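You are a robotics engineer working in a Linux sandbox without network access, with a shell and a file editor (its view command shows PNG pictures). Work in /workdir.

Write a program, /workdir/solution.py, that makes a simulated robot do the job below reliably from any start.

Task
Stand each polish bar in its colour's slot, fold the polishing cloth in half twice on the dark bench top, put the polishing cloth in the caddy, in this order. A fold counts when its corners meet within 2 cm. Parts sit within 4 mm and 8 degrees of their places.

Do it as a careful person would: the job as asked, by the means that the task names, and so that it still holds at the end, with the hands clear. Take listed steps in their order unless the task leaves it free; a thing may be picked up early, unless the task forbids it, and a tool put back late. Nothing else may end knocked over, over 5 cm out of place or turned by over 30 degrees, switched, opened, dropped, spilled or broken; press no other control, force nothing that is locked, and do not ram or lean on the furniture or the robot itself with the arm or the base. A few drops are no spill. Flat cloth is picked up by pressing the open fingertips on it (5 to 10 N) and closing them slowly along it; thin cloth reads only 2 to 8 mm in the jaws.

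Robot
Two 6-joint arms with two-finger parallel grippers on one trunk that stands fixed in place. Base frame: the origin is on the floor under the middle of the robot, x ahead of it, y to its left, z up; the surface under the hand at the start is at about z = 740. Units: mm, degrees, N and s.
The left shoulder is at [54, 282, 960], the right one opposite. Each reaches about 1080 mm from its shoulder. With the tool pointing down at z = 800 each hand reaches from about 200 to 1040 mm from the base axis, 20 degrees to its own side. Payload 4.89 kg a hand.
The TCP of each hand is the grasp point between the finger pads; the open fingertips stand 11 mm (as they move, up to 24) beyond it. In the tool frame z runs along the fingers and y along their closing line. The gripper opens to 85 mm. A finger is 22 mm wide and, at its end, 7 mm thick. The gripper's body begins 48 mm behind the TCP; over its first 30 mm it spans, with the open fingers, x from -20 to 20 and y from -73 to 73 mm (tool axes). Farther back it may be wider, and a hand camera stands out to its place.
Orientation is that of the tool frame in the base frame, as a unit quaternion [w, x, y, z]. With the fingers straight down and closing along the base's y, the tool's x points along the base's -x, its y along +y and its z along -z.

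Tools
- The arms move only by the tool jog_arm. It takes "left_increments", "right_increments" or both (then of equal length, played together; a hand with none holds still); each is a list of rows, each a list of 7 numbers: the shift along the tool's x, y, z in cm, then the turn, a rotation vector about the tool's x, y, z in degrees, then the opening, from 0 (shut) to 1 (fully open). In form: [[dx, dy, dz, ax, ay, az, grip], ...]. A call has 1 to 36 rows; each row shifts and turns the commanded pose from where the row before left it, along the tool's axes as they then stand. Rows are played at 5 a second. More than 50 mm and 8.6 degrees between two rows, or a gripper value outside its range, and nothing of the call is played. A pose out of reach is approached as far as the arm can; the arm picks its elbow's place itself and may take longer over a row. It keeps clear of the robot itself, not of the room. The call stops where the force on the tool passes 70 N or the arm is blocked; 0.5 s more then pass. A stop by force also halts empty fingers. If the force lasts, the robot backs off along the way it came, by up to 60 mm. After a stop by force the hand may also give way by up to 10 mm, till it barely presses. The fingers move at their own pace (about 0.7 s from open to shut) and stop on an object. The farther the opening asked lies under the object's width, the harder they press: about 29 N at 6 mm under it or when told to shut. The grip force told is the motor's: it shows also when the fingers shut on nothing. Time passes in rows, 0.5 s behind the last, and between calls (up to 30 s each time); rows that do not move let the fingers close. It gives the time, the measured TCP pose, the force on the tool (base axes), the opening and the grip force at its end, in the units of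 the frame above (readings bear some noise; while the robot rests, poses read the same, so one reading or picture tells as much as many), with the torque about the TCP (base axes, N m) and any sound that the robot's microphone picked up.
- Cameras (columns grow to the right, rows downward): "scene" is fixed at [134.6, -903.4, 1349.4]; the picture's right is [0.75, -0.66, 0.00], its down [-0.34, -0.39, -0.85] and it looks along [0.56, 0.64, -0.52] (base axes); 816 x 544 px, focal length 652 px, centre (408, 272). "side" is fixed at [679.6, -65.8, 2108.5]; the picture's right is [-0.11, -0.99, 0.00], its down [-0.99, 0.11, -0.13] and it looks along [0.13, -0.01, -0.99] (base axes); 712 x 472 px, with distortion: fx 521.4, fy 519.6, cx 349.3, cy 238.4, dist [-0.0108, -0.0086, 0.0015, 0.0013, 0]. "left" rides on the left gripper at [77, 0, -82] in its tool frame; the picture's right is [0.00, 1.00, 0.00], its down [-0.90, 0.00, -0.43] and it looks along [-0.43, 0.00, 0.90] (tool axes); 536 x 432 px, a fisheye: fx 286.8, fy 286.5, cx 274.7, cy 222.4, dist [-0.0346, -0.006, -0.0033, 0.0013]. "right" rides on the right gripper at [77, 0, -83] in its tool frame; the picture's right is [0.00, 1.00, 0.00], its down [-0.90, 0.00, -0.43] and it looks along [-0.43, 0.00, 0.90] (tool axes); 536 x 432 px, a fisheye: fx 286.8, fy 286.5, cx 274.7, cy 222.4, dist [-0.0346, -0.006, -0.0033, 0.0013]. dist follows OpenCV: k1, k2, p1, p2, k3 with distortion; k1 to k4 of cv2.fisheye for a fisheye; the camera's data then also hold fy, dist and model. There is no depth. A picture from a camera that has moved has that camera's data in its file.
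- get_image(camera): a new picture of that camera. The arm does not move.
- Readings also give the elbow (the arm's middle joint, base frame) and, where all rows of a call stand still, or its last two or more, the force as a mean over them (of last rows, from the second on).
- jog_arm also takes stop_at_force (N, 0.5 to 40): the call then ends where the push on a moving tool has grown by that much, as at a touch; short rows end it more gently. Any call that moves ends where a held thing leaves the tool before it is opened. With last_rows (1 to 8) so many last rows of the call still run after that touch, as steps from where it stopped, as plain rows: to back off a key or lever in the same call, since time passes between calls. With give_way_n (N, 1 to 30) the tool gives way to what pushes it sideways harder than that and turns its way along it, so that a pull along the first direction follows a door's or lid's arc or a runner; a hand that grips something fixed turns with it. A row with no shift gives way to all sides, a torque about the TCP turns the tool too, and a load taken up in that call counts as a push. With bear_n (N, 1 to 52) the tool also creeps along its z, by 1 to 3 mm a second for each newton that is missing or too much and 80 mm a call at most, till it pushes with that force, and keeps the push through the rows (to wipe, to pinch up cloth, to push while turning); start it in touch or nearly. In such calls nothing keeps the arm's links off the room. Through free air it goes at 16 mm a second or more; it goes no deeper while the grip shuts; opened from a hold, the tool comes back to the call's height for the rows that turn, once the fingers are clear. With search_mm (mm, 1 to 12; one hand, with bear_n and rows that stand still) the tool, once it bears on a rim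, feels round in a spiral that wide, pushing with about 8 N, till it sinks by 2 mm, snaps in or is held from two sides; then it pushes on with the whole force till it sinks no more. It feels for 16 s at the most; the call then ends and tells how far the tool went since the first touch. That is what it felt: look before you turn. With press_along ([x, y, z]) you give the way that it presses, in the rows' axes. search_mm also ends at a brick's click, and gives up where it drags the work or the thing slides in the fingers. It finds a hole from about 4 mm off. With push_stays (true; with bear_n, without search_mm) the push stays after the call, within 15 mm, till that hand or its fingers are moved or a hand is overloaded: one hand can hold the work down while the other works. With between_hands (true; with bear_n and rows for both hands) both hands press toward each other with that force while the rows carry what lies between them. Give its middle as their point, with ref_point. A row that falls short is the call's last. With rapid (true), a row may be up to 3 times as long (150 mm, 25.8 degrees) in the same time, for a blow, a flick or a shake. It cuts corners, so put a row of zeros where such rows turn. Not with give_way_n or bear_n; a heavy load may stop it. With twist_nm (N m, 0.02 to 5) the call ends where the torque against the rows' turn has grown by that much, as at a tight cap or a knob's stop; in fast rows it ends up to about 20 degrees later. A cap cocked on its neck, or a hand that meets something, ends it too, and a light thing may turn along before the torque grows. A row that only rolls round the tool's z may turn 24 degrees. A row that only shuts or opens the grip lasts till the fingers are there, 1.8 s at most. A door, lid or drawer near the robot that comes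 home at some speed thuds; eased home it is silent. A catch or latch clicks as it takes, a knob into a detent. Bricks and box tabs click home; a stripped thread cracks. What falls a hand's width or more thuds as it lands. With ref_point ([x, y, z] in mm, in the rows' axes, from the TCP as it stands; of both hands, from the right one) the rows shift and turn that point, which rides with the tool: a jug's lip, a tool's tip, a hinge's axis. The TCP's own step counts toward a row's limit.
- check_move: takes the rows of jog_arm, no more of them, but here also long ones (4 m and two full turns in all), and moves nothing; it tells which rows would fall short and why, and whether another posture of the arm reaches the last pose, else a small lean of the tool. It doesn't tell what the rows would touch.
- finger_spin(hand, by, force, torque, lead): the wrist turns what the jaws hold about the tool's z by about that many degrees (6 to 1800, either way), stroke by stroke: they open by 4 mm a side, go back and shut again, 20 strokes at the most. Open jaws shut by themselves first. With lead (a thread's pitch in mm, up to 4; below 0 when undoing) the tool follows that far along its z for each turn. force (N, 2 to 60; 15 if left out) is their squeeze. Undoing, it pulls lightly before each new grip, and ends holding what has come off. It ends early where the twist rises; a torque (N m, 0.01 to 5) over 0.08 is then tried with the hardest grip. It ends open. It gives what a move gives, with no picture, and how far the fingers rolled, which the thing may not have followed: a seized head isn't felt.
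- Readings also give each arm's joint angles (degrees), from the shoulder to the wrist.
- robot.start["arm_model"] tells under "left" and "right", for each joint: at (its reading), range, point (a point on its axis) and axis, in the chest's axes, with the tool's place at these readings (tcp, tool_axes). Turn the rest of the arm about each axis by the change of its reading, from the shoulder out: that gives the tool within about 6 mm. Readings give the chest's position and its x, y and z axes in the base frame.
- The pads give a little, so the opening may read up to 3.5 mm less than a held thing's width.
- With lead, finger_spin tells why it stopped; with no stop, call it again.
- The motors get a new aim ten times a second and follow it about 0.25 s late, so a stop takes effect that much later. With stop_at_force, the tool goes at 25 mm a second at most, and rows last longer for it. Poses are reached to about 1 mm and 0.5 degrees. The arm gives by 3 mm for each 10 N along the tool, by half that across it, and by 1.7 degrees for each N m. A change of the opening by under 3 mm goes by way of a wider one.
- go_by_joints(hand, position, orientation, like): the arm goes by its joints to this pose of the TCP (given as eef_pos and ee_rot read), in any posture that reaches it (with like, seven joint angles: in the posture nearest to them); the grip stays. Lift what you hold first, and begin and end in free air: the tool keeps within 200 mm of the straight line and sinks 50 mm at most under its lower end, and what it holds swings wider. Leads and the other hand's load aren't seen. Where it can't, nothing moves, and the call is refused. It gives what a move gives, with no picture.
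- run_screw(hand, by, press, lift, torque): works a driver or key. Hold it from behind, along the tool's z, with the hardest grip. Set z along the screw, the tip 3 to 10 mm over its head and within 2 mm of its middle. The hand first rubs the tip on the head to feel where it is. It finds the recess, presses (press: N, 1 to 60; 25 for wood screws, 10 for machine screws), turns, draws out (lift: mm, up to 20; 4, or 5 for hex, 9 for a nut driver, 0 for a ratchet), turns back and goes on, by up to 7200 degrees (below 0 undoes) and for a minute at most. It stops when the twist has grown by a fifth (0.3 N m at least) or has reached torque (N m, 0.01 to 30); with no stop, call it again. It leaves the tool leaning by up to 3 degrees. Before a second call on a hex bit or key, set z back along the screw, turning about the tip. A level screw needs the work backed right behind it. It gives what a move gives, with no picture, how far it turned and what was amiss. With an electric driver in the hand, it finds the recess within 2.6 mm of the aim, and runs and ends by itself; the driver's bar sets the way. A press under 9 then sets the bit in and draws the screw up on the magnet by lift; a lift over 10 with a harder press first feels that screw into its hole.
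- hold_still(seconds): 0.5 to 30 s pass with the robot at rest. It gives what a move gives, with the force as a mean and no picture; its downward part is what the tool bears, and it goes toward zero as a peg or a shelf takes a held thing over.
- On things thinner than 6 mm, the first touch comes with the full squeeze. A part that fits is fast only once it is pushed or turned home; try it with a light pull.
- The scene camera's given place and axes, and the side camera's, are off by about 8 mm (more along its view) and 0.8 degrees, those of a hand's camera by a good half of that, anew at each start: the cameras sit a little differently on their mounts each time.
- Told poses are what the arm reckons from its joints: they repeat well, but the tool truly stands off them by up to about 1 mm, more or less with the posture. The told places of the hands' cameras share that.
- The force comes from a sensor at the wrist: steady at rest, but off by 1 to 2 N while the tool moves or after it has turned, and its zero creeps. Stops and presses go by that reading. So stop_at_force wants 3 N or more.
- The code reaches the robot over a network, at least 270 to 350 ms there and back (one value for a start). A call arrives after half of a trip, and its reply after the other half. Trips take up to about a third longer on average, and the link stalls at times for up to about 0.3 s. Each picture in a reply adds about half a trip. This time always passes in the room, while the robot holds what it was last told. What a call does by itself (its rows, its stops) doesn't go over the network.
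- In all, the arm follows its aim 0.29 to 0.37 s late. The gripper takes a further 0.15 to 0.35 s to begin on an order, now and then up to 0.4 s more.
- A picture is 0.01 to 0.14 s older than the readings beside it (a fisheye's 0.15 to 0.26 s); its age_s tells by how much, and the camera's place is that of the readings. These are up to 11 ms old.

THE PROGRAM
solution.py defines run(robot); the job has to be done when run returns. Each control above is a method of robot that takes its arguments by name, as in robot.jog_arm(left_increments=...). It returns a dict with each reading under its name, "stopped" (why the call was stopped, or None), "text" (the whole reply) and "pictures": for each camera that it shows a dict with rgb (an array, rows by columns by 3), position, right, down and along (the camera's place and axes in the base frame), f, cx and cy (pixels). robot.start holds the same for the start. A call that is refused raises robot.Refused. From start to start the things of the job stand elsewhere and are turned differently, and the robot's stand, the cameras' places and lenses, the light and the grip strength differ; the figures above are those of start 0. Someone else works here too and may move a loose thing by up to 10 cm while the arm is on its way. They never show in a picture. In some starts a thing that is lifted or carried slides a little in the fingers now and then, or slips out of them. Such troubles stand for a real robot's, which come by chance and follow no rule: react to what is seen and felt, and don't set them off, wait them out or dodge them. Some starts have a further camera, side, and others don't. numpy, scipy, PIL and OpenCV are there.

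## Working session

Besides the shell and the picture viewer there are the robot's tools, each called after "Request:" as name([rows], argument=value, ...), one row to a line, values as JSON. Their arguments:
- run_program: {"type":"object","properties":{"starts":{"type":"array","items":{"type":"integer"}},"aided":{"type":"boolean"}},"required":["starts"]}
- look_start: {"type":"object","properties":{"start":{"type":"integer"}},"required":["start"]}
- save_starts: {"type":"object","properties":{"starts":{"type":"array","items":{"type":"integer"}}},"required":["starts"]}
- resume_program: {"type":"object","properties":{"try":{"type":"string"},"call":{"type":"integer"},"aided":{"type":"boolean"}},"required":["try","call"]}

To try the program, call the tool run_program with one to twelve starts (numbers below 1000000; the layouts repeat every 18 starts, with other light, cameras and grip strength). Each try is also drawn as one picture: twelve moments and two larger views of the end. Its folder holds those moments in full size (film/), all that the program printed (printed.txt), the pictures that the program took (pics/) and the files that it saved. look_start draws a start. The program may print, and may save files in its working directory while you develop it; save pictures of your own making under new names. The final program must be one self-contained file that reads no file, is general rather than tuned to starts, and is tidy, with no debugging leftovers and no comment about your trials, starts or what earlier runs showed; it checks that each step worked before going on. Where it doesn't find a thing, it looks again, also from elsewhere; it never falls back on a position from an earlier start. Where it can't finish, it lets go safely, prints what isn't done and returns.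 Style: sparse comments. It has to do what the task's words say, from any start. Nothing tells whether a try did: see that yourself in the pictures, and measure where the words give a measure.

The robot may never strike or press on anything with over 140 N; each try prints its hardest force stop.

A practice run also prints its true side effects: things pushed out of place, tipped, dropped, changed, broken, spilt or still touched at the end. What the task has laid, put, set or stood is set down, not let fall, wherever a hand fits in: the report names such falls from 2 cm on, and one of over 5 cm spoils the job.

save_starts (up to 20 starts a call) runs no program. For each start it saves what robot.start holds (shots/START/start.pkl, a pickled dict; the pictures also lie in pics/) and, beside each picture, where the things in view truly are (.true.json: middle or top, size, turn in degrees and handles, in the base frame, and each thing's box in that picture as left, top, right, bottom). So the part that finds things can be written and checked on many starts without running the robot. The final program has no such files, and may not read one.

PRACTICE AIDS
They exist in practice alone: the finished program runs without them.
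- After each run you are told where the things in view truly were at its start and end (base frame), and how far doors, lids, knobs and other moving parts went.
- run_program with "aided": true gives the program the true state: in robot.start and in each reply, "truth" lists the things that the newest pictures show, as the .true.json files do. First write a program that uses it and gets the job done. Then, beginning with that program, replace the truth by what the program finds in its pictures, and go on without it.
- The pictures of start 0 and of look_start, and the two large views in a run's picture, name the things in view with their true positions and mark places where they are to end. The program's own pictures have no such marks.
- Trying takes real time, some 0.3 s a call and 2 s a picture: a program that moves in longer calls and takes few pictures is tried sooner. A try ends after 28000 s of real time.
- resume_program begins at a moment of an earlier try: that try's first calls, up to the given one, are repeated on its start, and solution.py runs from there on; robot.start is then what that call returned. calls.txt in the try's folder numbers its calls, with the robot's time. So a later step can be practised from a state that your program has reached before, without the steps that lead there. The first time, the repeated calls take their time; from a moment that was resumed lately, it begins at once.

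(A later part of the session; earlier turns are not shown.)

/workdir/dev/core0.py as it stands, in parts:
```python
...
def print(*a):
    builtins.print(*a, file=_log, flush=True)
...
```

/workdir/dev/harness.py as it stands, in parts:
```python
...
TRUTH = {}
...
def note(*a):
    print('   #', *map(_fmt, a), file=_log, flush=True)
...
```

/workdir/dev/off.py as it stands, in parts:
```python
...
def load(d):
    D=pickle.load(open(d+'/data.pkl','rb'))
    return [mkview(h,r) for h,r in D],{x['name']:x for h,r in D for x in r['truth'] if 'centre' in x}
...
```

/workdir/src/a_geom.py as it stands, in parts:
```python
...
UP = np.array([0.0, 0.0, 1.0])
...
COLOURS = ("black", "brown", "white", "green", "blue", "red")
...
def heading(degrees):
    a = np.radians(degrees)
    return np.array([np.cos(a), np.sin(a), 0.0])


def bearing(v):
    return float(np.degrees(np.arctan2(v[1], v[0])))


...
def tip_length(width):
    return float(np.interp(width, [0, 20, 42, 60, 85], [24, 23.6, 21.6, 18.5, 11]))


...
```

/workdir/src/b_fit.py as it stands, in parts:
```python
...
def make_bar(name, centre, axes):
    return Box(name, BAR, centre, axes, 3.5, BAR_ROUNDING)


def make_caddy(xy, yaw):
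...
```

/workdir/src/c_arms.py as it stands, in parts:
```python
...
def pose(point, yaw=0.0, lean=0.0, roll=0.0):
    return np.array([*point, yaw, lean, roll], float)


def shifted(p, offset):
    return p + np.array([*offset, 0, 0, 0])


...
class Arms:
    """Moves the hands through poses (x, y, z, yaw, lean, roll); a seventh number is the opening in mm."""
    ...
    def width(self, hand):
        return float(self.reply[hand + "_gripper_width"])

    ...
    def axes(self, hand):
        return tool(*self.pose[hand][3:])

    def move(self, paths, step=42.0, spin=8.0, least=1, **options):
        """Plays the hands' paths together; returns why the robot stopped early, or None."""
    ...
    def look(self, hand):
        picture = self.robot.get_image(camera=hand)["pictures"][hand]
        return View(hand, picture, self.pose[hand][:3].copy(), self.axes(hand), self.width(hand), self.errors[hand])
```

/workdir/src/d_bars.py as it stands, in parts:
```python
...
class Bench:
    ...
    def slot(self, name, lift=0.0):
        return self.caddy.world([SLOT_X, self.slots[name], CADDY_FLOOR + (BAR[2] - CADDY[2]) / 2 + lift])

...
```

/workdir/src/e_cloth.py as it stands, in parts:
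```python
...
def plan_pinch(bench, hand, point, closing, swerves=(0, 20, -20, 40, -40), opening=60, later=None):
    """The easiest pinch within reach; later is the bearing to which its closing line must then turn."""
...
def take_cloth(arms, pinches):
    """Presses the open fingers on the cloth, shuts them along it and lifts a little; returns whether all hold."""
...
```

```bash
cd /workdir && cat src/e_cloth.py dev/harness.py dev/m2.py dev/off.py dev/build.sh
```

```text
# ---------------------------------------------------------------- seeing the cloth

CLOTH = 280.0


class Tip:
    """A convex point of the cloth's outline."""

    def __init__(self, point, inward, angle, flaw):
        self.point, self.inward, self.angle, self.flaw = point, inward, angle, flaw


class Shape:
    """The cloth's footprint on the bench: what all views show as cloth."""

    def __init__(self, views, plan, others):
        self.plan, self.views = plan, views
        points = plan.points(BENCH + 2)
        self.masks, self.seen = [], []
        for view in views:
            pixels = view.project(points)
            sees = view.sees(pixels)
            for other in others:
                sees &= ~other.hides(view.position, points)
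            self.masks.append(sees & (view.sample(view.likeness("cloth"), pixels) > 0.2))
            self.seen.append(sees)
        self.masks, self.seen = np.array(self.masks), np.array(self.seen)
        agreed = self.masks.any(0) & (self.masks | ~self.seen).all(0)
        agreed = cv2.morphologyEx(agreed.astype(np.uint8), cv2.MORPH_CLOSE, np.ones((3, 3), np.uint8))
        contours = cv2.findContours(agreed, cv2.RETR_EXTERNAL, cv2.CHAIN_APPROX_NONE)[0]
        contour = max(contours, key=cv2.contourArea, default=np.zeros((1, 1, 2), np.int32))
        self.area = cv2.contourArea(contour) * plan.step ** 2
        self.outline = plan.place(contour[:, 0])
        self.tips = []
        if self.area > 3000:
            self.outline = resampled(self.outline, 2.0)
            self.centre = self.outline.mean(0)
            self.disputed = (self.masks.any(0) & (agreed == 0)).astype(np.float32)
            self.tips = self._tips()

    def _tips(self):
        ring = self.outline
        before, after = (unit(np.roll(ring, k, 0) - ring) for k in (14, -14))
        angle = np.degrees(np.arctan2(after[:, 0] * before[:, 1] - after[:, 1] * before[:, 0], (after * before).sum(1))) % 360
        tips = []
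        for i in np.flatnonzero((angle == ndimage.minimum_filter1d(angle, 25, mode="wrap")) & (angle < 150)):
            sides = [ring[(i + s * np.arange(4, 26)) % len(ring)] for s in (-1, 1)]
            ways = [unit(side[-8:].mean(0) - side[:8].mean(0)) for side in sides]
            bend = max(np.ptp((side - side.mean(0)) @ [way[1], -way[0]]) for side, way in zip(sides, ways))
            spread = np.degrees(np.arccos(np.clip(ways[0] @ ways[1], -1, 1)))
            near = np.linalg.norm(self.plan.xy - ring[i], axis=-1) < 45
            parallax = self.disputed[near].sum() * self.plan.step ** 2 / 90
            tip = Tip(ring[i], bearing(ways[0] + ways[1]), spread, abs(spread - 90) / 15 + bend / 4 + parallax / 4)
            tip.bend, tip.parallax = bend, parallax
            tips.append(tip)
        return sorted(tips, key=lambda tip: tip.flaw)

    def length(self):
        hull = cv2.convexHull(self.outline.astype(np.float32))[:, 0]
        return np.linalg.norm(hull[:, None] - hull, axis=-1).max()

    def box(self):
        """The corners of the smallest rectangle round the footprint."""
        return cv2.boxPoints(cv2.minAreaRect(self.outline.astype(np.float32))).astype(float)


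def resampled(ring, spacing):
    """The closed outline, smoothed, counter-clockwise and in even steps."""
    if cv2.contourArea(ring.astype(np.float32), oriented=True) < 0:
        ring = ring[::-1]
    ring = ndimage.gaussian_filter1d(ring, 1.0, axis=0, mode="wrap")
    ring = np.vstack([ring, ring[:1]])
    run = np.concatenate([[0], np.cumsum(np.linalg.norm(np.diff(ring, axis=0), axis=1))])
    return np.column_stack([np.interp(np.arange(0, run[-1], spacing), run, column) for column in ring.T])


def holding(hand, point, yaw, lean=0.0, opening=0.0):
    """The pose with the fingertips at this point, tilted away from the shoulder as far as the reach needs."""
    for tilt in range(0, 56, 5):
        axes = turn(-tilt * heading(bearing(point - SHOULDER[hand]) + 90)) @ tool(yaw, lean)
        p = pose(point - tip_length(opening) * axes[:, 2], *angles_of(axes, yaw))
        if reach_margin(hand, p) > 3:
            break
    return p


def look_at_cloth(bench, near):
    arms, views = bench.arms, []
    for back in (-10, 130):
        x = np.clip(near[0] + 60 - back, 600, 900 - back)
        arms.move({hand: arms.route(hand, np.append(holding(hand, np.array([x, near[1] + 170 * SIDE[hand], 1070]), 0), 85), 1000) for hand in HANDS})
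        views += [arms.look(hand) for hand in HANDS]
    return Shape(views, Plan(near[:2] - 350, near[:2] + 350, 1.5), bench.things())


# ---------------------------------------------------------------- handling the cloth

class Pinch:
    """A way to pinch the cloth at a point, the jaws closing along the given bearing."""

    def __init__(self, hand, point, closing, flip, lean, opening):
        self.hand, self.point, self.flip, self.opening = hand, np.array(point[:2], float), flip, opening
        self.closing, self.yaw, self.lean = closing, wrap(closing + flip), lean
        axes = tool(self.yaw, lean)
        low = np.sign(lean) * axes[:, 0] * min(abs(lean) / 2, 8)
        self.pose = pose(at(point - low[:2], BENCH + 1 + 11 * abs(axes[2, 0])) - tip_length(opening) * axes[:, 2], self.yaw, lean)

    def yaw_for(self, closing):
        """The yaw after the shortest turn that sets the closing line to this bearing."""
        return self.yaw + wrap(closing - self.closing)


def plan_pinch(bench, hand, point, closing, swerves=(0, 20, -20, 40, -40), opening=60, later=None):
    """The easiest pinch within reach; later is the bearing to which its closing line must then turn."""
    options = []
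    for swerve, flip, lean in itertools.product(swerves, (90, -90), (0, 12, 20, 28, 35, -12, -20, -28, -35, -42)):
        pinch = Pinch(hand, point, closing + swerve, flip, lean, opening)
        yaws = np.array([pinch.yaw, pinch.yaw if later is None else pinch.yaw_for(later)])
        if np.abs(yaws).max() < 150 and reaches(hand, pinch.pose, shifted(pinch.pose, 70 * UP)):
            if clearance(shifted(pinch.pose, 12 * UP), opening, bench.things()) > 10:
                pinch.cost = abs(swerve) / 2 + abs(lean) / 2 + np.abs(yaws).sum() / 20
                options.append(pinch)
    return min(options, key=lambda pinch: pinch.cost, default=None)


def take_cloth(arms, pinches):
    """Presses the open fingers on the cloth, shuts them along it and lifts a little; returns whether all hold."""
    def each(offset):
        return {p.hand: [shifted(p.pose, offset * UP)] for p in pinches}

    arms.travel({p.hand: np.append(shifted(p.pose, 70 * UP), p.opening) for p in pinches})
    arms.move(each(10), step=25)
    rest = {p.hand: arms.force(p.hand)[2] for p in pinches}
    arms.move(each(-4), step=5)
    lack = {hand: 8 - (arms.force(hand)[2] - rest[hand]) for hand in rest}
    if max(map(abs, lack.values())) > 2.5:
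        arms.move({hand: [shifted(arms.pose[hand], np.clip(-0.45 * lack[hand], -3, 8) * UP)] for hand in lack})
    paths = {}
    for p in pinches:
        widths = np.linspace(p.opening, 0, 4)[1:]
        paths[p.hand] = [np.append(shifted(arms.pose[p.hand], (tip_length(w) - tip_length(p.opening)) * UP), w) for w in widths]
    arms.move(paths)
    arms.move({p.hand: [shifted(arms.pose[p.hand], 30 * UP)] for p in pinches}, step=12)
    return all(holds_cloth(arms, p.hand) for p in pinches)


def holds_cloth(arms, hand):
    return arms.width(hand) > 0.5


def let_go(arms, hands, opening=85):
    arms.move({hand: [np.append(shifted(arms.pose[hand], 3 * UP), opening)] for hand in hands}, least=5)
    arms.move({hand: [shifted(arms.pose[hand], 70 * UP)] for hand in hands}, step=20)


def lay_from_one(bench, pinch):
    """Hangs the cloth from one point and draws it out on the bench."""
    arms, hand = bench.arms, pinch.hand
    yaw = pinch.yaw + wrap(90 - pinch.closing, 180)
    yaw = np.clip(yaw, -100, 100)
    x, y = bench.middle[0] - 30, bench.middle[1] - 170
    arms.go(hand, holding(hand, at(pinch.point, 900), pinch.yaw), holding(hand, at(pinch.point / 2 + (x / 2, y / 2 + 100), 1160), yaw),
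            holding(hand, np.array([x, y, 1160]), yaw), step=30)
    note('hang', arms.look('right').tcp)
    arms.go(hand, *(holding(hand, np.array([x, y + 440 * t, 1160 - 412 * t]), yaw) for t in np.linspace(0.2, 1, 5)), step=25)
    let_go(arms, [hand])
    return np.array([x, y + 240])


def lay_from_two(bench, pinches, side):
    """Stretches the cloth between the hands, lets it hang and draws it out on the bench."""
    arms = bench.arms
    yaws = {p.hand: p.yaw_for(side) for p in pinches}
    span = pinches[0].point - pinches[1].point
    middle, width, turned = (pinches[0].point + pinches[1].point) / 2, np.linalg.norm(span) - 10, bearing(span)

    def both(centre, z, width, line=90.0, share=1.0):
        return {p.hand: holding(p.hand, at(centre, z) + SIDE[p.hand] * width / 2 * heading(line), p.yaw + share * (yaws[p.hand] - p.yaw),
                                -25 * share * SIDE[p.hand] * np.sign(yaws[p.hand])) for p in pinches}

    def follow(*steps, **options):
        return arms.move({hand: [step[hand] for step in steps] for hand in HANDS}, **options)

    start = np.array([bench.middle[0] - 165, bench.middle[1]])
    above = start + (60, 0)
    follow(both(middle, 850, width, turned, 0), both((middle + above) / 2, 1050, width, (turned + 90) / 2, 0.5), both(above, 1060, width), step=28)
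    follow(both(above, 1060, width + 60), step=1.5, stop_at_force=4)
    width = dist(*(arms.pose[hand][:3] + 24 * arms.axes(hand)[:, 2] for hand in HANDS)) - 6
    note('stretched', width)
    follow(both(start, 1050, width), step=20)
    follow(*(both(start + (315 * t, 0), 1050 - 302 * t, width) for t in np.linspace(0.2, 1, 5)), step=22)
    let_go(arms, HANDS)
    return bench.middle


def best_pair(bench, shape):
    options = []
    for left, right in itertools.permutations(shape.tips, 2):
        span = left.point - right.point
        length, line = np.linalg.norm(span), bearing(span)
        if not 170 < length < 345 or abs(line - 90) > 70:
            continue
        across = (shape.outline - left.point) @ heading(line - 90)[:2]
        side = 0 if across.mean() > 0 else 180
        spill = min(across.max(), -across.min())
        cost = min(left.flaw, 6) + min(right.flaw, 6) + abs(length - CLOTH) / 20 + spill / 15 + abs(line - 90) / 40
        options.append((cost, left, right, side, line))
    for cost, left, right, side, line in sorted(options, key=lambda option: option[0]):
        pinches = [plan_pinch(bench, hand, tip.point + 18 * heading(tip.inward)[:2], tip.inward, later=side) for hand, tip in zip(HANDS, (left, right))]
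        if all(pinches):
            note('pair', cost, left.point, right.point, side)
            return pinches, side
    return None, None


def best_tip(bench, shape):
    for tip, hand in sorted(itertools.product(shape.tips, HANDS), key=lambda o: o[0].flaw + 5 * (o[1] == "right")):
        pinch = plan_pinch(bench, hand, tip.point + 18 * heading(tip.inward)[:2], tip.inward)
        if pinch:
            note('tip', tip.point, hand)
            return pinch
    return None


# ---- dev harness
import os, pickle, time, traceback
_log = open('log.txt', 'a')
START = int(''.join(ch for ch in os.getcwd().split('start')[-1].split('_')[0] if ch.isdigit()) or 0)
TRUTH = {}
VIEWS = []
def _fmt(x):
    if isinstance(x, Box):
        t = TRUTH.get('caddy' if x.name == 'wood' else x.name + ' polish bar')
        s = f"{x.name}{x.centre.round(1).tolist()} yaw{x.yaw:.1f} q{x.quality:.2f}"
        if t: s += f" E{(x.centre - t['centre']).round(1).tolist()},{wrap(x.yaw - t['yaw'] - 90, 180):.1f},tilt{t.get('tilt')}"
        return s
    if isinstance(x, np.ndarray): return str(x.round(1).tolist())
    if isinstance(x, float): return f'{x:.2f}'
    return str(x)
def note(*a):
    print('   #', *map(_fmt, a), file=_log, flush=True)
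class Spy:
    def __init__(s, robot):
        s.r = robot; s.start = robot.start; s.Refused = robot.Refused; s.n = 0; s.t0 = time.time(); s.take(robot.start)
    def take(s, r):
        for t in r.get('truth', []) or []:
            if 'centre' in t: TRUTH[t['name']] = t
    def jog_arm(s, **k):
        r = s.r.jog_arm(**k); s.n += 1; s.take(r)
        o = {a: b for a, b in k.items() if 'incr' not in a}
        for h in HANDS:
            if h + '_increments' in k:
                print(f"[{s.n}] t={r['time']:.0f}/{time.time()-s.t0:.0f} {h[0]} n={len(k[h+'_increments'])} p={r[h+'_eef_pos']} F={r[h+'_wrist_force']} w={r[h+'_gripper_width']} gf={r[h+'_gripper_force']}".replace(', ', ','), o or '', (r['stopped'] or '')[:70], file=_log, flush=True)
        return r
    def get_image(s, **k):
        r = s.r.get_image(**k); s.n += 1; s.take(r)
        c = [(np.array(x['own_corners']).astype(int).tolist(), x['lies_open'], x['top_z']) for x in r.get('truth', []) or [] if 'cloth' in x['name']]
        print(f'[{s.n}] look', k['camera'], str(c).replace(', ', ','), file=_log, flush=True)
        s.shot = r
        return r
    def __getattr__(s, k): return getattr(s.r, k)
_look = Arms.look
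def _spy_look(self, hand):
    v = _look(self, hand)
    with open('views.pkl', 'ab') as f:
        pickle.dump(dict(n=self.robot.n, hand=hand, picture=self.robot.shot['pictures'][hand], tcp=v.tcp, axes=v.axes, width=v.width, error=self.errors[hand].copy(), truth=self.robot.shot.get('truth')), f)
    return v
Arms.look = _spy_look
def run(robot):
    try:
        main(Spy(robot))
    except Exception:
        note(traceback.format_exc()); print(traceback.format_exc()[-300:])
def draw_shape(shape, name):
    pts = shape.plan.points(BENCH + 2)
    ims = [v.sample(v.rgb, v.project(pts)).astype(np.float32) * s[..., None] for v, s in zip(shape.views, shape.seen)]
    im = (np.sum(ims, 0) / np.maximum(shape.seen.sum(0), 1)[..., None]).astype(np.uint8)[..., ::-1].copy()
    P = lambda xy: tuple(np.round(shape.plan.cell(xy)).astype(int).tolist())
    cv2.polylines(im, [np.round(shape.plan.cell(shape.outline)).astype(np.int32)], True, (0, 0, 255), 1)
    c = TRUTH.get('polishing cloth')
    H, W = im.shape[:2]; F = lambda p: (W - 1 - p[0], H - 1 - p[1])
    im = im[::-1, ::-1].copy()
    for t in shape.tips:
        cv2.circle(im, F(P(t.point)), 3, (255, 0, 255), -1); cv2.putText(im, f'{t.flaw:.1f}', F(P(t.point - 22 * heading(t.inward)[:2] + (0, 15))), 0, .4, (255, 255, 255), 1)
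    if c:
        for k, q in enumerate(c['own_corners']):
            cv2.circle(im, F(P(q)), 5, (0, 255, 0), 1); cv2.putText(im, f'{k}:{q[2]-740:.0f}', F(P(np.array(q[:2]) + (-16, 0))), 0, .4, (0, 160, 0), 1)
    cv2.putText(im, f"s{START} {name} A{shape.area / 784:.0f} L{shape.length():.0f}", (3, 14), 0, .5, (255, 255, 255), 1)
    cv2.imwrite(f'shape_{name}.png', im)
    note('shape', name, shape.area / 784, shape.length(), *[f'{t.point.round().astype(int).tolist()}a{t.angle:.0f}b{t.bend:.1f}p{t.parallax:.1f}' for t in shape.tips])
def do_bars(robot):
    arms = Arms(robot); bench = Bench(arms)
    bench.find_all()
    for name in COLOURS:
        note('=====', name)
        note(name, place_bar(bench, name))
    front = TRUTH['polishing cloth'] and (600 if bench.caddy.centre[0] < 870 else 650)
    bench.middle = np.array([front + 215, max(0, bench.caddy.corners()[:, 1].max() + 200)])
    note('BARS DONE', robot.n, bench.middle)
    pickle.dump(dict(errors=arms.errors, middle=bench.middle, caddy=(bench.caddy.centre, bench.caddy.yaw), slots=bench.slots), open('state.pkl', 'wb'))
    return arms, bench
def main(robot):
    arms, bench = do_bars(robot)
    near = np.array(TRUTH['polishing cloth']['centre'][:2])
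    for k in range(5):
        shape = look_at_cloth(bench, near); draw_shape(shape, str(k))
        if shape.area > 0.93 * CLOTH ** 2 or k == 4: break
        pinches, side = best_pair(bench, shape) if shape.length() > 330 else (None, None)
        pinches = pinches or [best_tip(bench, shape)]
        note('pinches', *[p.pose for p in pinches])
        near = shape.centre
        if not take_cloth(arms, pinches):
            let_go(arms, [p.hand for p in pinches]); continue
        near = lay_from_two(bench, pinches, side) if len(pinches) == 2 else lay_from_one(bench, pinches[0])
import pickle,glob,sys,time,os
src=''.join(open(f).read() for f in sorted(glob.glob('/workdir/src/[a-z]_*.py')))
exec(compile(src,'src','exec'))
def mkview(h,r,width=85):
    p=r['pictures'][h] if 'pictures' in r else r
    F=np.column_stack([p['right'],p['down'],p['along']])
    M=np.array([[0,-.9031,-.4293],[1,0,0],[0,-.4293,.9031]])
    R=F@M.T
    return View(h,p,np.array(p['position'])-R@[77,0,-82.6],R,width,np.zeros(6))
def load(d):
    D=pickle.load(open(d+'/data.pkl','rb'))
    return [mkview(h,r) for h,r in D],{x['name']:x for h,r in D for x in r['truth'] if 'centre' in x}
def drawbox(im,v,c,R,size,col,s):
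    P=box_points(*[(-a/2,a/2) for a in size])
    for i,j in itertools.combinations(range(8),2):
        if (P[i]!=P[j]).sum()==1:
            t=np.linspace(0,1,12)[:,None]
            uv=v.project(c+(P[i]*t+P[j]*(1-t))@R.T)
            cv2.polylines(im,[np.round(((uv+.5)*s-.5)*8).astype(np.int32)],False,col,1,cv2.LINE_AA,3)
def big(v,s): return cv2.resize(v.rgb[:,:,::-1],None,fx=s,fy=s,interpolation=cv2.INTER_CUBIC)
def grid(ims,cols,out='/workdir/dev/t.png'):
    ims=list(ims)
    while len(ims)%cols: ims.append(np.zeros_like(ims[0]))
    cv2.imwrite(out,np.vstack([np.hstack(ims[k:k+cols]) for k in range(0,len(ims),cols)]))
def note(*a): pass
def loadrun(d):
    out={}
    with open(d+'/views.pkl','rb') as f:
        while True:
            try: r=pickle.load(f)
            except EOFError: break
            v=View(r['hand'],r['picture'],r['tcp'],r['axes'],r['width'],r['error']); v.error=r['error']
            v.truth={x['name']:x for x in r['truth'] or [] if 'centre' in x}; out[r['n']]=v
    return out
def tbox(v,name):
    t=v.truth['caddy' if name=='wood' else name+' polish bar']
    return make_caddy(t['centre'],t['yaw']+90) if name=='wood' else make_bar(name,t['centre'],turn((t['yaw']+90)*UP))
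def dots(im,v,box,s,col):
    for p in v.project(box.world(np.array(box.edges)[:,0])):
        if abs(p).max()<3000: cv2.circle(im,tuple(np.round((p+.5)*s-.5).astype(int).tolist()),1,col,-1)
#!/bin/sh
cd /workdir; cat src/[a-z]_*.py dev/harness.py "$@" > solution.py; python3 -c "import ast;ast.parse(open('solution.py').read())"
```

```bash
cd /workdir && cat dev/shapes.py dev/sheet.py dev/t7.py; ls runs/010_start16 runs/010_start16/film; sed -n '/BARS DONE/,$p' runs/010_start16/log.txt | cut -c1-260; python3 - <<'E'
import json,glob
f=sorted(glob.glob('shots/0/pics/*.true.json'))[0]
d=json.load(open(f))
for x in d if isinstance(d,list) else d.values():
    print(str(x)[:900])
E
```

```text
import sys,glob,cv2,numpy as np
run=sys.argv[1]; s=float(sys.argv[2]); first=int(sys.argv[3]); cols=int(sys.argv[4]); rows=[]
import os
for st in sys.argv[5:]:
    fs=sorted(glob.glob(f'/workdir/runs/{run}_start{st}/shape_*.png'),key=os.path.getmtime)
    fs=sorted(fs)[first:first+cols]
    ims=[]
    for f in fs:
        im=cv2.imread(f); t=im[:18].copy(); h=im.shape[0]; m=int(h*.12)
        im=im[m:h-m,m:h-m].copy(); im[:18]=t[:,:im.shape[1]]
        ims.append(cv2.resize(im,(int(355*s),int(355*s)),interpolation=cv2.INTER_AREA))
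    while len(ims)<cols: ims.append(np.zeros((int(355*s),int(355*s),3),np.uint8))
    rows.append(np.hstack(ims))
cv2.imwrite('/workdir/dev/t.png',np.vstack(rows))
import sys
exec(open('/workdir/dev/off.py').read())
V=loadrun(sys.argv[1]); cols=int(sys.argv[2]); s=float(sys.argv[3]); ims=[]
for n in (map(int,sys.argv[4:]) if len(sys.argv)>4 else list(V)[12:]):
    im=big(V[n],s)[::-1,::-1].copy(); cv2.putText(im,str(n),(3,16),0,.55,(255,255,255),2); ims.append(im)
grid(ims,cols)
import os; os.chdir('/tmp')
exec(open('/workdir/solution.py').read())
exec(open('/workdir/dev/off.py').read().split("exec(compile(src,'src','exec'))")[1].replace('def note(*a): pass',''))
def note(*a): print(*map(_fmt,a))
class FA:
    def __init__(s): s.errors={h:np.zeros(6) for h in HANDS}
ims=[]
for s in (0,5,7,8,12,16):
    V=loadrun(f'/workdir/runs/009_start{s}'); S=list(V.values())[:12]; e=[v for v in list(V.values())[12:]]
    for v in S:
        for w in e:
            if w.hand==v.hand: v.correct(w.error)
    TRUTH.update(S[0].truth); START=s
    near=np.array(TRUTH['polishing cloth']['centre'][:2]); t=time.time()
    sh=Shape([S[0],S[2],S[10]],Plan(near-250,near+250,1.5),[]); draw_shape(sh,'x'); ims.append(cv2.imread('shape_x.png'))
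    b=Bench(FA()); b.caddy=make_caddy((844,-400),0); p=best_tip(b,sh); print(p.pose.round(),time.time()-t)
grid(ims,3)
runs/010_start16:
calls.txt
film
film.png
log.txt
pics
printed.txt
shape_0.png
shape_1.png
shape_2.png
solution.py
state.pkl
views.pkl

runs/010_start16/film:
00_0s.png
01_17s.png
02_50s.png
03_67s.png
04_84s.png
05_104s.png
06_132s.png
07_163s.png
08_194s.png
09_229s.png
10_293s.png
11_349s.png
   # BARS DONE 136 [815, 0]
[137] t=263/395 l n=16 p=[905.8,444.2,1092.9] F=[0.9,-1.2,1.0] w=85.2 gf=0.1  
[137] t=263/395 r n=16 p=[897.5,95.9,1087.3] F=[-0.4,-0.1,-1.3] w=85.2 gf=0.1  
[138] look left [([[834,371,741],[872,290,742],[857,224,767],[1020,308,741]],0.29,797.0)]
[139] look right [([[834,371,741],[872,290,742],[857,224,767],[1020,308,741]],0.29,797.0)]
[140] t=267/400 l n=7 p=[770.1,443.2,1094.6] F=[1.2,-1.2,1.0] w=85.2 gf=0.0  
[140] t=267/400 r n=7 p=[765.0,99.3,1094.0] F=[-0.3,-0.1,-0.8] w=85.2 gf=0.0  
[141] look left [([[834,371,741],[872,290,742],[857,224,767],[1020,308,741]],0.29,797.0)]
[142] look right [([[834,371,741],[872,290,742],[857,224,767],[1020,308,741]],0.29,797.0)]
   # shape 0 31.33 228.91783 [1009, 316]a87b3.7p7.6 [849, 194]a113b8.5p4.7 [832, 271]a139b3.7p3.6 [886, 170]a136b4.0p7.9 [827, 340]a165b10.2p4.2 [1011, 215]a130b18.5p6.2 [930, 312]a126b11.6p14.6 [852, 370]a59b11.4p20.1 [1011, 236]a155b17.8p6.6 [899, 314]a159b1
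   # tip [1009.3, 316.0] left
   # pinches [998.0, 301.9, 762.1, -42.4, 20.0, 0.0]
[143] t=273/412 l n=19 p=[997.3,301.5,831.6] F=[-0.3,0.1,0.2] w=60.4 gf=0.1  
[143] t=273/412 r n=19 p=[557.9,-479.0,998.9] F=[-0.1,0.1,-0.5] w=85.2 gf=0.1  
[144] t=275/416 l n=3 p=[998.3,302.4,771.4] F=[0.1,-0.1,0.7] w=60.4 gf=0.1  
[145] t=277/421 l n=3 p=[997.8,302.1,762.4] F=[-0.7,0.4,6.8] w=60.8 gf=1.5  
[146] t=279/428 l n=3 p=[997.8,301.3,767.4] F=[-2.0,-0.7,7.1] w=2.4 gf=22.5  
[147] t=280/434 l n=3 p=[997.5,301.3,793.5] F=[0.2,-0.2,-0.1] w=2.4 gf=22.5  
[148] t=287/464 l n=28 p=[775.0,-159.9,1181.5] F=[1.1,-0.4,1.0] w=2.4 gf=22.0  
[149] look right [([[738,-127,882],[792,-155,775],[796,-178,931],[796,-165,1154]],0.13,1180.0)]
   # hang [557.8, -479.1, 998.9]
[150] t=293/491 l n=25 p=[784.5,269.9,772.3] F=[1.0,-2.0,2.8] w=2.4 gf=22.3  
[151] t=296/498 l n=5 p=[783.8,269.9,775.0] F=[0.7,-1.6,0.6] w=85.2 gf=0.0  
[152] t=298/500 l n=4 p=[783.7,269.9,844.3] F=[1.3,-1.0,0.6] w=85.2 gf=0.0  
[153] t=303/504 l n=17 p=[853.4,240.3,1094.0] F=[1.4,-1.3,0.8] w=85.2 gf=0.0  
[153] t=303/504 r n=17 p=[851.2,-101.8,1093.6] F=[-0.1,0.1,-0.4] w=85.2 gf=0.1  
[154] look left [([[752,80,741],[760,-78,774],[885,42,741],[790,275,741]],0.59,787.0)]
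[155] look right [([[752,80,741],[760,-78,774],[885,42,741],[790,275,741]],0.59,787.0)]
[156] t=306/509 l n=6 p=[714.2,240.3,1093.6] F=[1.0,-1.3,1.1] w=85.2 gf=0.1  
[156] t=306/509 r n=6 p=[715.6,-101.8,1094.8] F=[-0.7,-0.1,-0.2] w=85.2 gf=0.0  
[157] look left [([[752,80,741],[760,-78,774],[885,42,741],[790,275,741]],0.59,787.0)]
[158] look right [([[752,80,741],[760,-78,774],[885,42,741],[790,275,741]],0.59,787.0)]
   # shape 1 68.85 363.63757 [881, 46]a75b6.2p2.3 [738, 277]a128b3.4p5.9 [764, -71]a104b4.5p14.9 [805, 278]a136b5.0p14.1 [710, 249]a134b14.3p6.4 [654, 4]a145b14.6p4.6 [670, -26]a164b13.3p3.5 [692, 211]a176b12.2p7.6
   # pair 12.89 [804.7, 278.4] [881.1, 46.1] 180
   # pinches [797.8, 261.8, 759.5, -22.7, 0.0, 0.0] [869.8, 60.3, 761.4, 45.1, 12.0, 0.0]
[159] t=311/517 l n=12 p=[796.9,261.5,829.7] F=[0.7,-1.1,1.1] w=60.0 gf=0.1  
[159] t=311/517 r n=12 p=[869.7,60.3,830.0] F=[0.9,0.5,0.5] w=60.0 gf=0.0  
[160] t=313/520 l n=3 p=[798.3,262.2,769.9] F=[0.4,-0.7,0.8] w=60.0 gf=0.1  
[160] t=313/520 r n=3 p=[869.7,60.5,772.1] F=[0.6,0.9,0.5] w=60.0 gf=0.1  
[161] t=314/523 l n=3 p=[797.6,261.1,759.3] F=[-2.2,-1.2,9.3] w=61.2 gf=2.4  
[161] t=314/523 r n=3 p=[869.8,60.8,761.6] F=[-0.6,-0.3,8.1] w=60.4 gf=2.2  
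[162] t=318/533 l n=3 p=[798.5,259.9,765.3] F=[0.5,-5.5,9.3] w=2.4 gf=37.0  
[162] t=318/533 r n=3 p=[868.7,63.5,766.5] F=[-2.8,7.2,6.6] w=2.0 gf=36.7  
[163] t=319/539 l n=3 p=[797.8,259.2,790.0] F=[2.0,-5.6,0.2] w=2.4 gf=36.8  
[163] t=319/539 r n=3 p=[869.3,62.6,792.0] F=[-1.3,6.1,-0.2] w=2.0 gf=36.2  
[164] t=324/564 l n=19 p=[711.8,113.0,1081.2] F=[-1.1,0.3,-0.4] w=2.4 gf=36.8  
[164] t=324/564 r n=19 p=[711.3,-112.9,1083.2] F=[1.0,2.8,0.6] w=2.0 gf=36.9  
[165] t=326/572 l n=20 p=[711.0,115.4,1082.1] F=[0.1,-3.0,0.1] w=2.4 gf=36.8 {'stop_at_force': 4} stopped in row 5 (left hand): the force on the tool changed by as much
[165] t=326/572 r n=20 p=[710.7,-115.8,1083.9] F=[0.4,1.9,0.1] w=2.0 gf=37.1 {'stop_at_force': 4} stopped in row 5 (left hand): the force on the tool changed by as much
   # stretched 204.90
[166] t=328/579 l n=4 p=[649.7,113.9,1071.4] F=[0.6,-1.2,-0.5] w=2.4 gf=36.6  
[166] t=328/579 r n=4 p=[650.3,-113.8,1071.1] F=[0.7,0.1,0.6] w=2.0 gf=36.1  
[167] t=333/608 l n=20 p=[959.9,113.0,769.6] F=[-1.4,-1.6,4.1] w=2.4 gf=36.4  
[167] t=333/608 r n=20 p=[962.5,-116.7,783.8] F=[-11.1,2.1,23.7] w=2.0 gf=36.5  
[168] t=338/627 l n=5 p=[960.5,112.9,770.3] F=[-0.4,-0.2,-0.2] w=85.2 gf=0.1  
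[168] t=338/627 r n=5 p=[963.3,-116.4,784.1] F=[-7.0,2.6,19.8] w=85.2 gf=0.1  
[169] t=339/630 l n=4 p=[961.3,113.0,839.6] F=[0.1,-0.5,-0.1] w=85.2 gf=0.3  
[169] t=339/630 r n=4 p=[964.0,-121.2,841.8] F=[0.5,-0.3,-0.5] w=85.2 gf=0.0  
[170] t=344/634 l n=21 p=[881.9,170.6,1093.3] F=[1.8,-2.2,1.1] w=85.2 gf=0.1  
[170] t=344/634 r n=21 p=[880.9,-172.2,1094.0] F=[-0.8,-1.8,-1.4] w=85.2 gf=0.1  
[171] look left [([[697,180,745],[676,-114,749],[1011,-127,741],[979,119,741]],0.93,773.0)]
[172] look right [([[697,180,745],[676,-114,749],[1011,-127,741],[979,119,741]],0.93,773.0)]
[173] t=348/639 l n=6 p=[744.6,170.0,1094.2] F=[1.9,-2.5,1.6] w=85.2 gf=0.0  
[173] t=348/639 r n=6 p=[745.4,-170.6,1094.6] F=[-0.7,-1.8,-0.7] w=85.2 gf=0.0  
[174] look left [([[697,180,745],[676,-114,749],[1011,-127,741],[979,119,741]],0.93,773.0)]
[175] look right [([[697,180,745],[676,-114,749],[1011,-127,741],[979,119,741]],0.93,773.0)]
   # shape 2 113.51 431.61746 [679, -111]a91b1.4p2.5 [698, 176]a84b1.5p1.3 [1008, -124]a88b2.3p1.9 [933, 163]a136b3.7p4.0 [766, 166]a167b15.8p3.4
0.0
[{'name': 'black polish bar', 'centre': [759.0, -62.0, 777.0], 'size': [26.0, 36.0, 75.0], 'yaw': 61.0, 'tilt': 0, 'foot_top_z': [740.0, 815.0], 'box': [92, 243, 124, 283]}, {'name': 'brown polish bar', 'centre': [698.0, -32.0, 777.0], 'size': [26.0, 36.0, 75.0], 'yaw': 78.0, 'tilt': 0, 'foot_top_z': [740.0, 815.0], 'box': [96, 214, 127, 254]}, {'name': 'white polish bar', 'centre': [662.0, -262.0, 777.0], 'size': [26.0, 36.0, 75.0], 'yaw': -132.0, 'tilt': 0, 'foot_top_z': [740.0, 815.0], 'box': [18, 200, 46, 233]}, {'name': 'green polish bar', 'centre': [814.0, 388.0, 778.0], 'size': [26.0, 36.0, 75.0], 'yaw': 83.0, 'tilt': 2, 'foot_top_z': [740.0, 816.0], 'box': [334, 269, 362, 311]}, {'name': 'blue polish bar', 'centre':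 [822.0, -116.0, 777.0], 'size': [26.0, 36.0, 75.0], 'yaw': 146.0, 'tilt': 0, 'foot_top_z': [740.0, 815.0], 'box': [80, 270, 115, 306]}, {'name': 'red polish bar', 'ce
```

```bash
cd /workdir && python3 dev/shapes.py 010 0.75 0 5 12 16 3 10
```

```text
(no output)
```

View /workdir/dev/t.png

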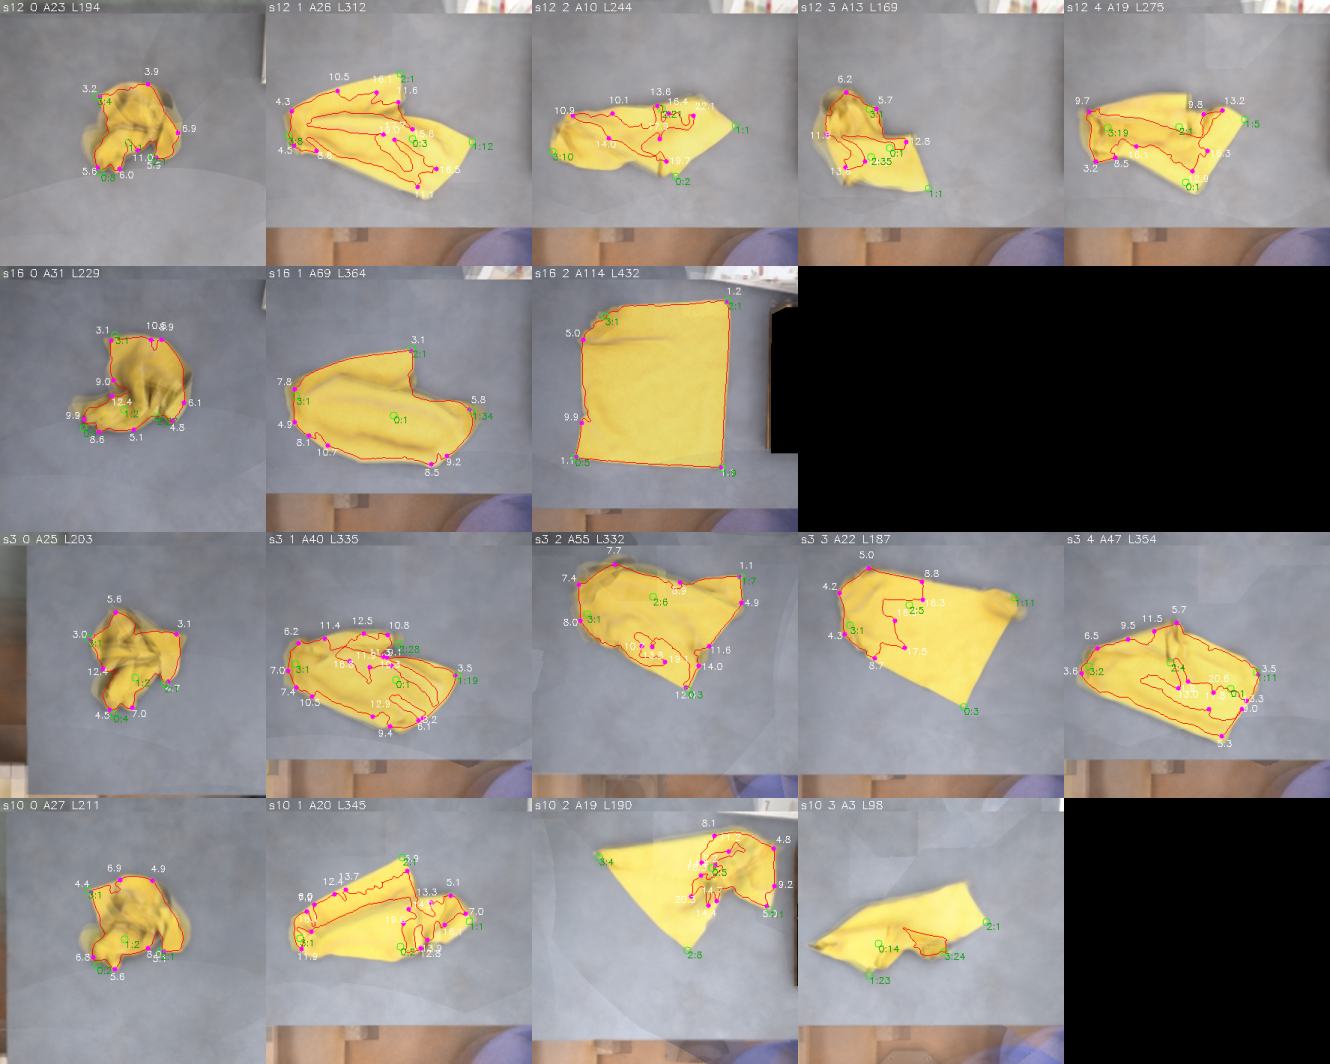

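```bash
cd /workdir && python3 - <<'E'
import json,glob,pickle
f=sorted(glob.glob('shots/0/pics/*side*.true.json'))[0]
d=json.load(open(f))
for k,v in d.items():
    if isinstance(v,list):
        for x in v:
            if 'bar' not in x['name']: print(x)
    else: print(k,v)
E
cat runs/010_start16/printed.txt; tail -5 runs/010_start16/calls.txt
```

```text
time_s 0.0
{'name': 'polishing cloth', 'centre': [879.0, 285.0, 761.0], 'corners': [[869.0, 163.0, 741.0], [1006.0, 304.0, 764.0], [983.0, 351.0, 741.0], [795.0, 328.0, 741.0]], 'top_z': 805.0, 'own_corners': [[825.0, 374.0, 741.0], [832.0, 270.0, 743.0], [834.0, 236.0, 750.0], [983.0, 351.0, 741.0]], 'lies_open': 0.25, 'box': [177, 197, 254, 279]}
{'name': 'dark bench top', 'top': [945.0, -40.0, 740.0], 'size': [1190.0, 690.0], 'yaw': -90.0}
{'name': 'caddy', 'top': [821.0, -370.0, 748.0], 'size': [208.0, 212.0], 'yaw': -90.0}
{'name': 'caddy', 'centre': [844.0, -370.0, 758.0], 'size': [224.0, 274.0, 36.0], 'yaw': -90.0, 'tilt': 0, 'foot_top_z': [740.0, 776.0], 'box': [406, 173, 504, 286]}
{'name': 'leaflet', 'centre': [1120.0, -308.0, 873.0], 'size': [420.0, 193.0, 265.0], 'yaw': -88.0, 'tilt': 0, 'foot_top_z': [740.0, 1005.0], 'box': [337, 58, 522, 178]}
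171 344.7 s get_image
172 345.2 s get_image
173 347.6 s jog_arm
174 347.9 s get_image
175 348.4 s get_image
```

```bash
cd /workdir && cat >> dev/harness.py <<'E'
def resume(robot, d):
    arms = Arms(robot); bench = Bench(arms)
    S = pickle.load(open('/workdir/runs/' + d + '/state.pkl', 'rb'))
    arms.errors.update(S['errors']); bench.middle = S['middle']; bench.caddy = make_caddy(*S['caddy']); bench.slots = S['slots']
    bench.bars = {n: make_bar(n, bench.slot(n), bench.caddy.axes) for n in COLOURS}
    return arms, bench
def TC(): return np.array(TRUTH['polishing cloth']['own_corners'], float)
def held(arms, hand, k):
    arms.look(hand)
    note('corner', k, 'in tool', (TC()[k] - arms.pose[hand][:3]) @ arms.axes(hand), 'w', arms.width(hand))
E
cat > dev/m3.py <<'E'
def main(robot):
    arms, bench = resume(robot, '010_start16')
    def test(specs, press):
        C = TC(); pinches = []; ks = {}
        for hand, k, inside, aside, turn_, w in specs:
            inward = bearing(C.mean(0) - C[k])
            pt = C[k] + inside * heading(inward) + aside * heading(inward + 90)
            pinches.append(plan_pinch(bench, hand, pt[:2], inward + turn_, (0,), w)); ks[hand] = k
        note('TEST', specs, press, C[list(ks.values())], *[p.pose for p in pinches])
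        take_cloth(arms, pinches)
        for h in ks: held(arms, h, ks[h])
        if press:
            arms.move({p.hand: [shifted(p.pose, (tip_length(0) - tip_length(p.opening) - 2) * UP)] for p in pinches}, step=10)
            arms.move({p.hand: [np.append(shifted(p.pose, (tip_length(w) - tip_length(p.opening) - 2) * UP), w) for w in np.linspace(0, p.opening, 4)[1:]] for p in pinches})
        else:
            arms.move({p.hand: [shifted(p.pose, 12 * UP)] for p in pinches}, step=10)
            arms.move({p.hand: [np.append(arms.pose[p.hand], p.opening)] for p in pinches})
        arms.move({p.hand: [np.append(shifted(p.pose, 50 * UP), p.opening)] for p in pinches}, step=20)
        for h in ks: arms.look(h)
        note('after', TC()[list(ks.values())] - C[list(ks.values())])
    arms.look('left')
    test([('left', 0, 28, 0, 90, 36), ('right', 1, 22, 0, 90, 28)], False)
    test([('left', 0, 6, 0, 0, 44), ('right', 1, 12, 0, 0, 30)], False)
    test([('left', 0, 18, 0, 0, 60), ('right', 1, 18, 0, 45, 36)], False)
    test([('left', 0, 30, 0, 0, 30), ('right', 2, 18, 0, 0, 50)], True)
E
dev/build.sh dev/m3.py
```

```text
(no output)
```

Request:
resume_program(try="010_start16", call=175, aided=true)

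```text
start 16: the program ran to its end; ended at 445 s after 52 calls; force stops 0; side effects: none; picture: runs/011_start16/film.png
truly, at the start (base frame, mm): black polish bar middle [776.0, -475.0, 777.0], turned -166.0 degrees; brown polish bar middle [864.0, 198.0, 777.0], turned -122.0 degrees; white polish bar middle [833.0, -171.0, 777.0], turned 80.0 degrees; green polish bar middle [693.0, 261.0, 777.0], turned -17.0 degrees; blue polish bar middle [788.0, -5.0, 777.0], turned 3.0 degrees; red polish bar middle [936.0, 135.0, 777.0], turned 48.0 degrees; polishing cloth middle [894.0, 278.0, 762.0], its own corners [[834.0, 371.0, 741.0], [872.0, 290.0, 742.0], [862.0, 252.0, 773.0], [1020.0, 308.0, 741.0]], 25% lying open; dark bench top top [945.0, 10.0, 740.0], turned -90.0 degrees; caddy top [821.0, -320.0, 748.0], turned -90.0 degrees; caddy middle [844.0, -320.0, 758.0], turned -90.0 degrees
truly, at the end (base frame, mm): black polish bar middle [962.0, -233.0, 785.0], turned -92.0 degrees; brown polish bar middle [960.0, -269.0, 785.0], turned -92.0 degrees; white polish bar middle [959.0, -304.0, 785.0], turned 88.0 degrees; green polish bar middle [958.0, -339.0, 785.0], turned -92.0 degrees; blue polish bar middle [957.0, -373.0, 785.0], turned -91.0 degrees; red polish bar middle [955.0, -408.0, 785.0], turned 88.0 degrees; polishing cloth middle [832.0, 21.0, 742.0], its own corners [[668.0, 173.0, 745.0], [679.0, -105.0, 750.0], [969.0, -129.0, 741.0], [981.0, 149.0, 741.0]], 91% lying open; dark bench top top [945.0, 10.0, 740.0], turned -90.0 degrees; caddy top [825.0, -317.0, 748.0], turned -92.0 degrees; leaflet middle [1131.0, -207.0, 873.0], turned -100.0 degrees; caddy middle [848.0, -317.0, 758.0], turned -92.0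 degrees
```

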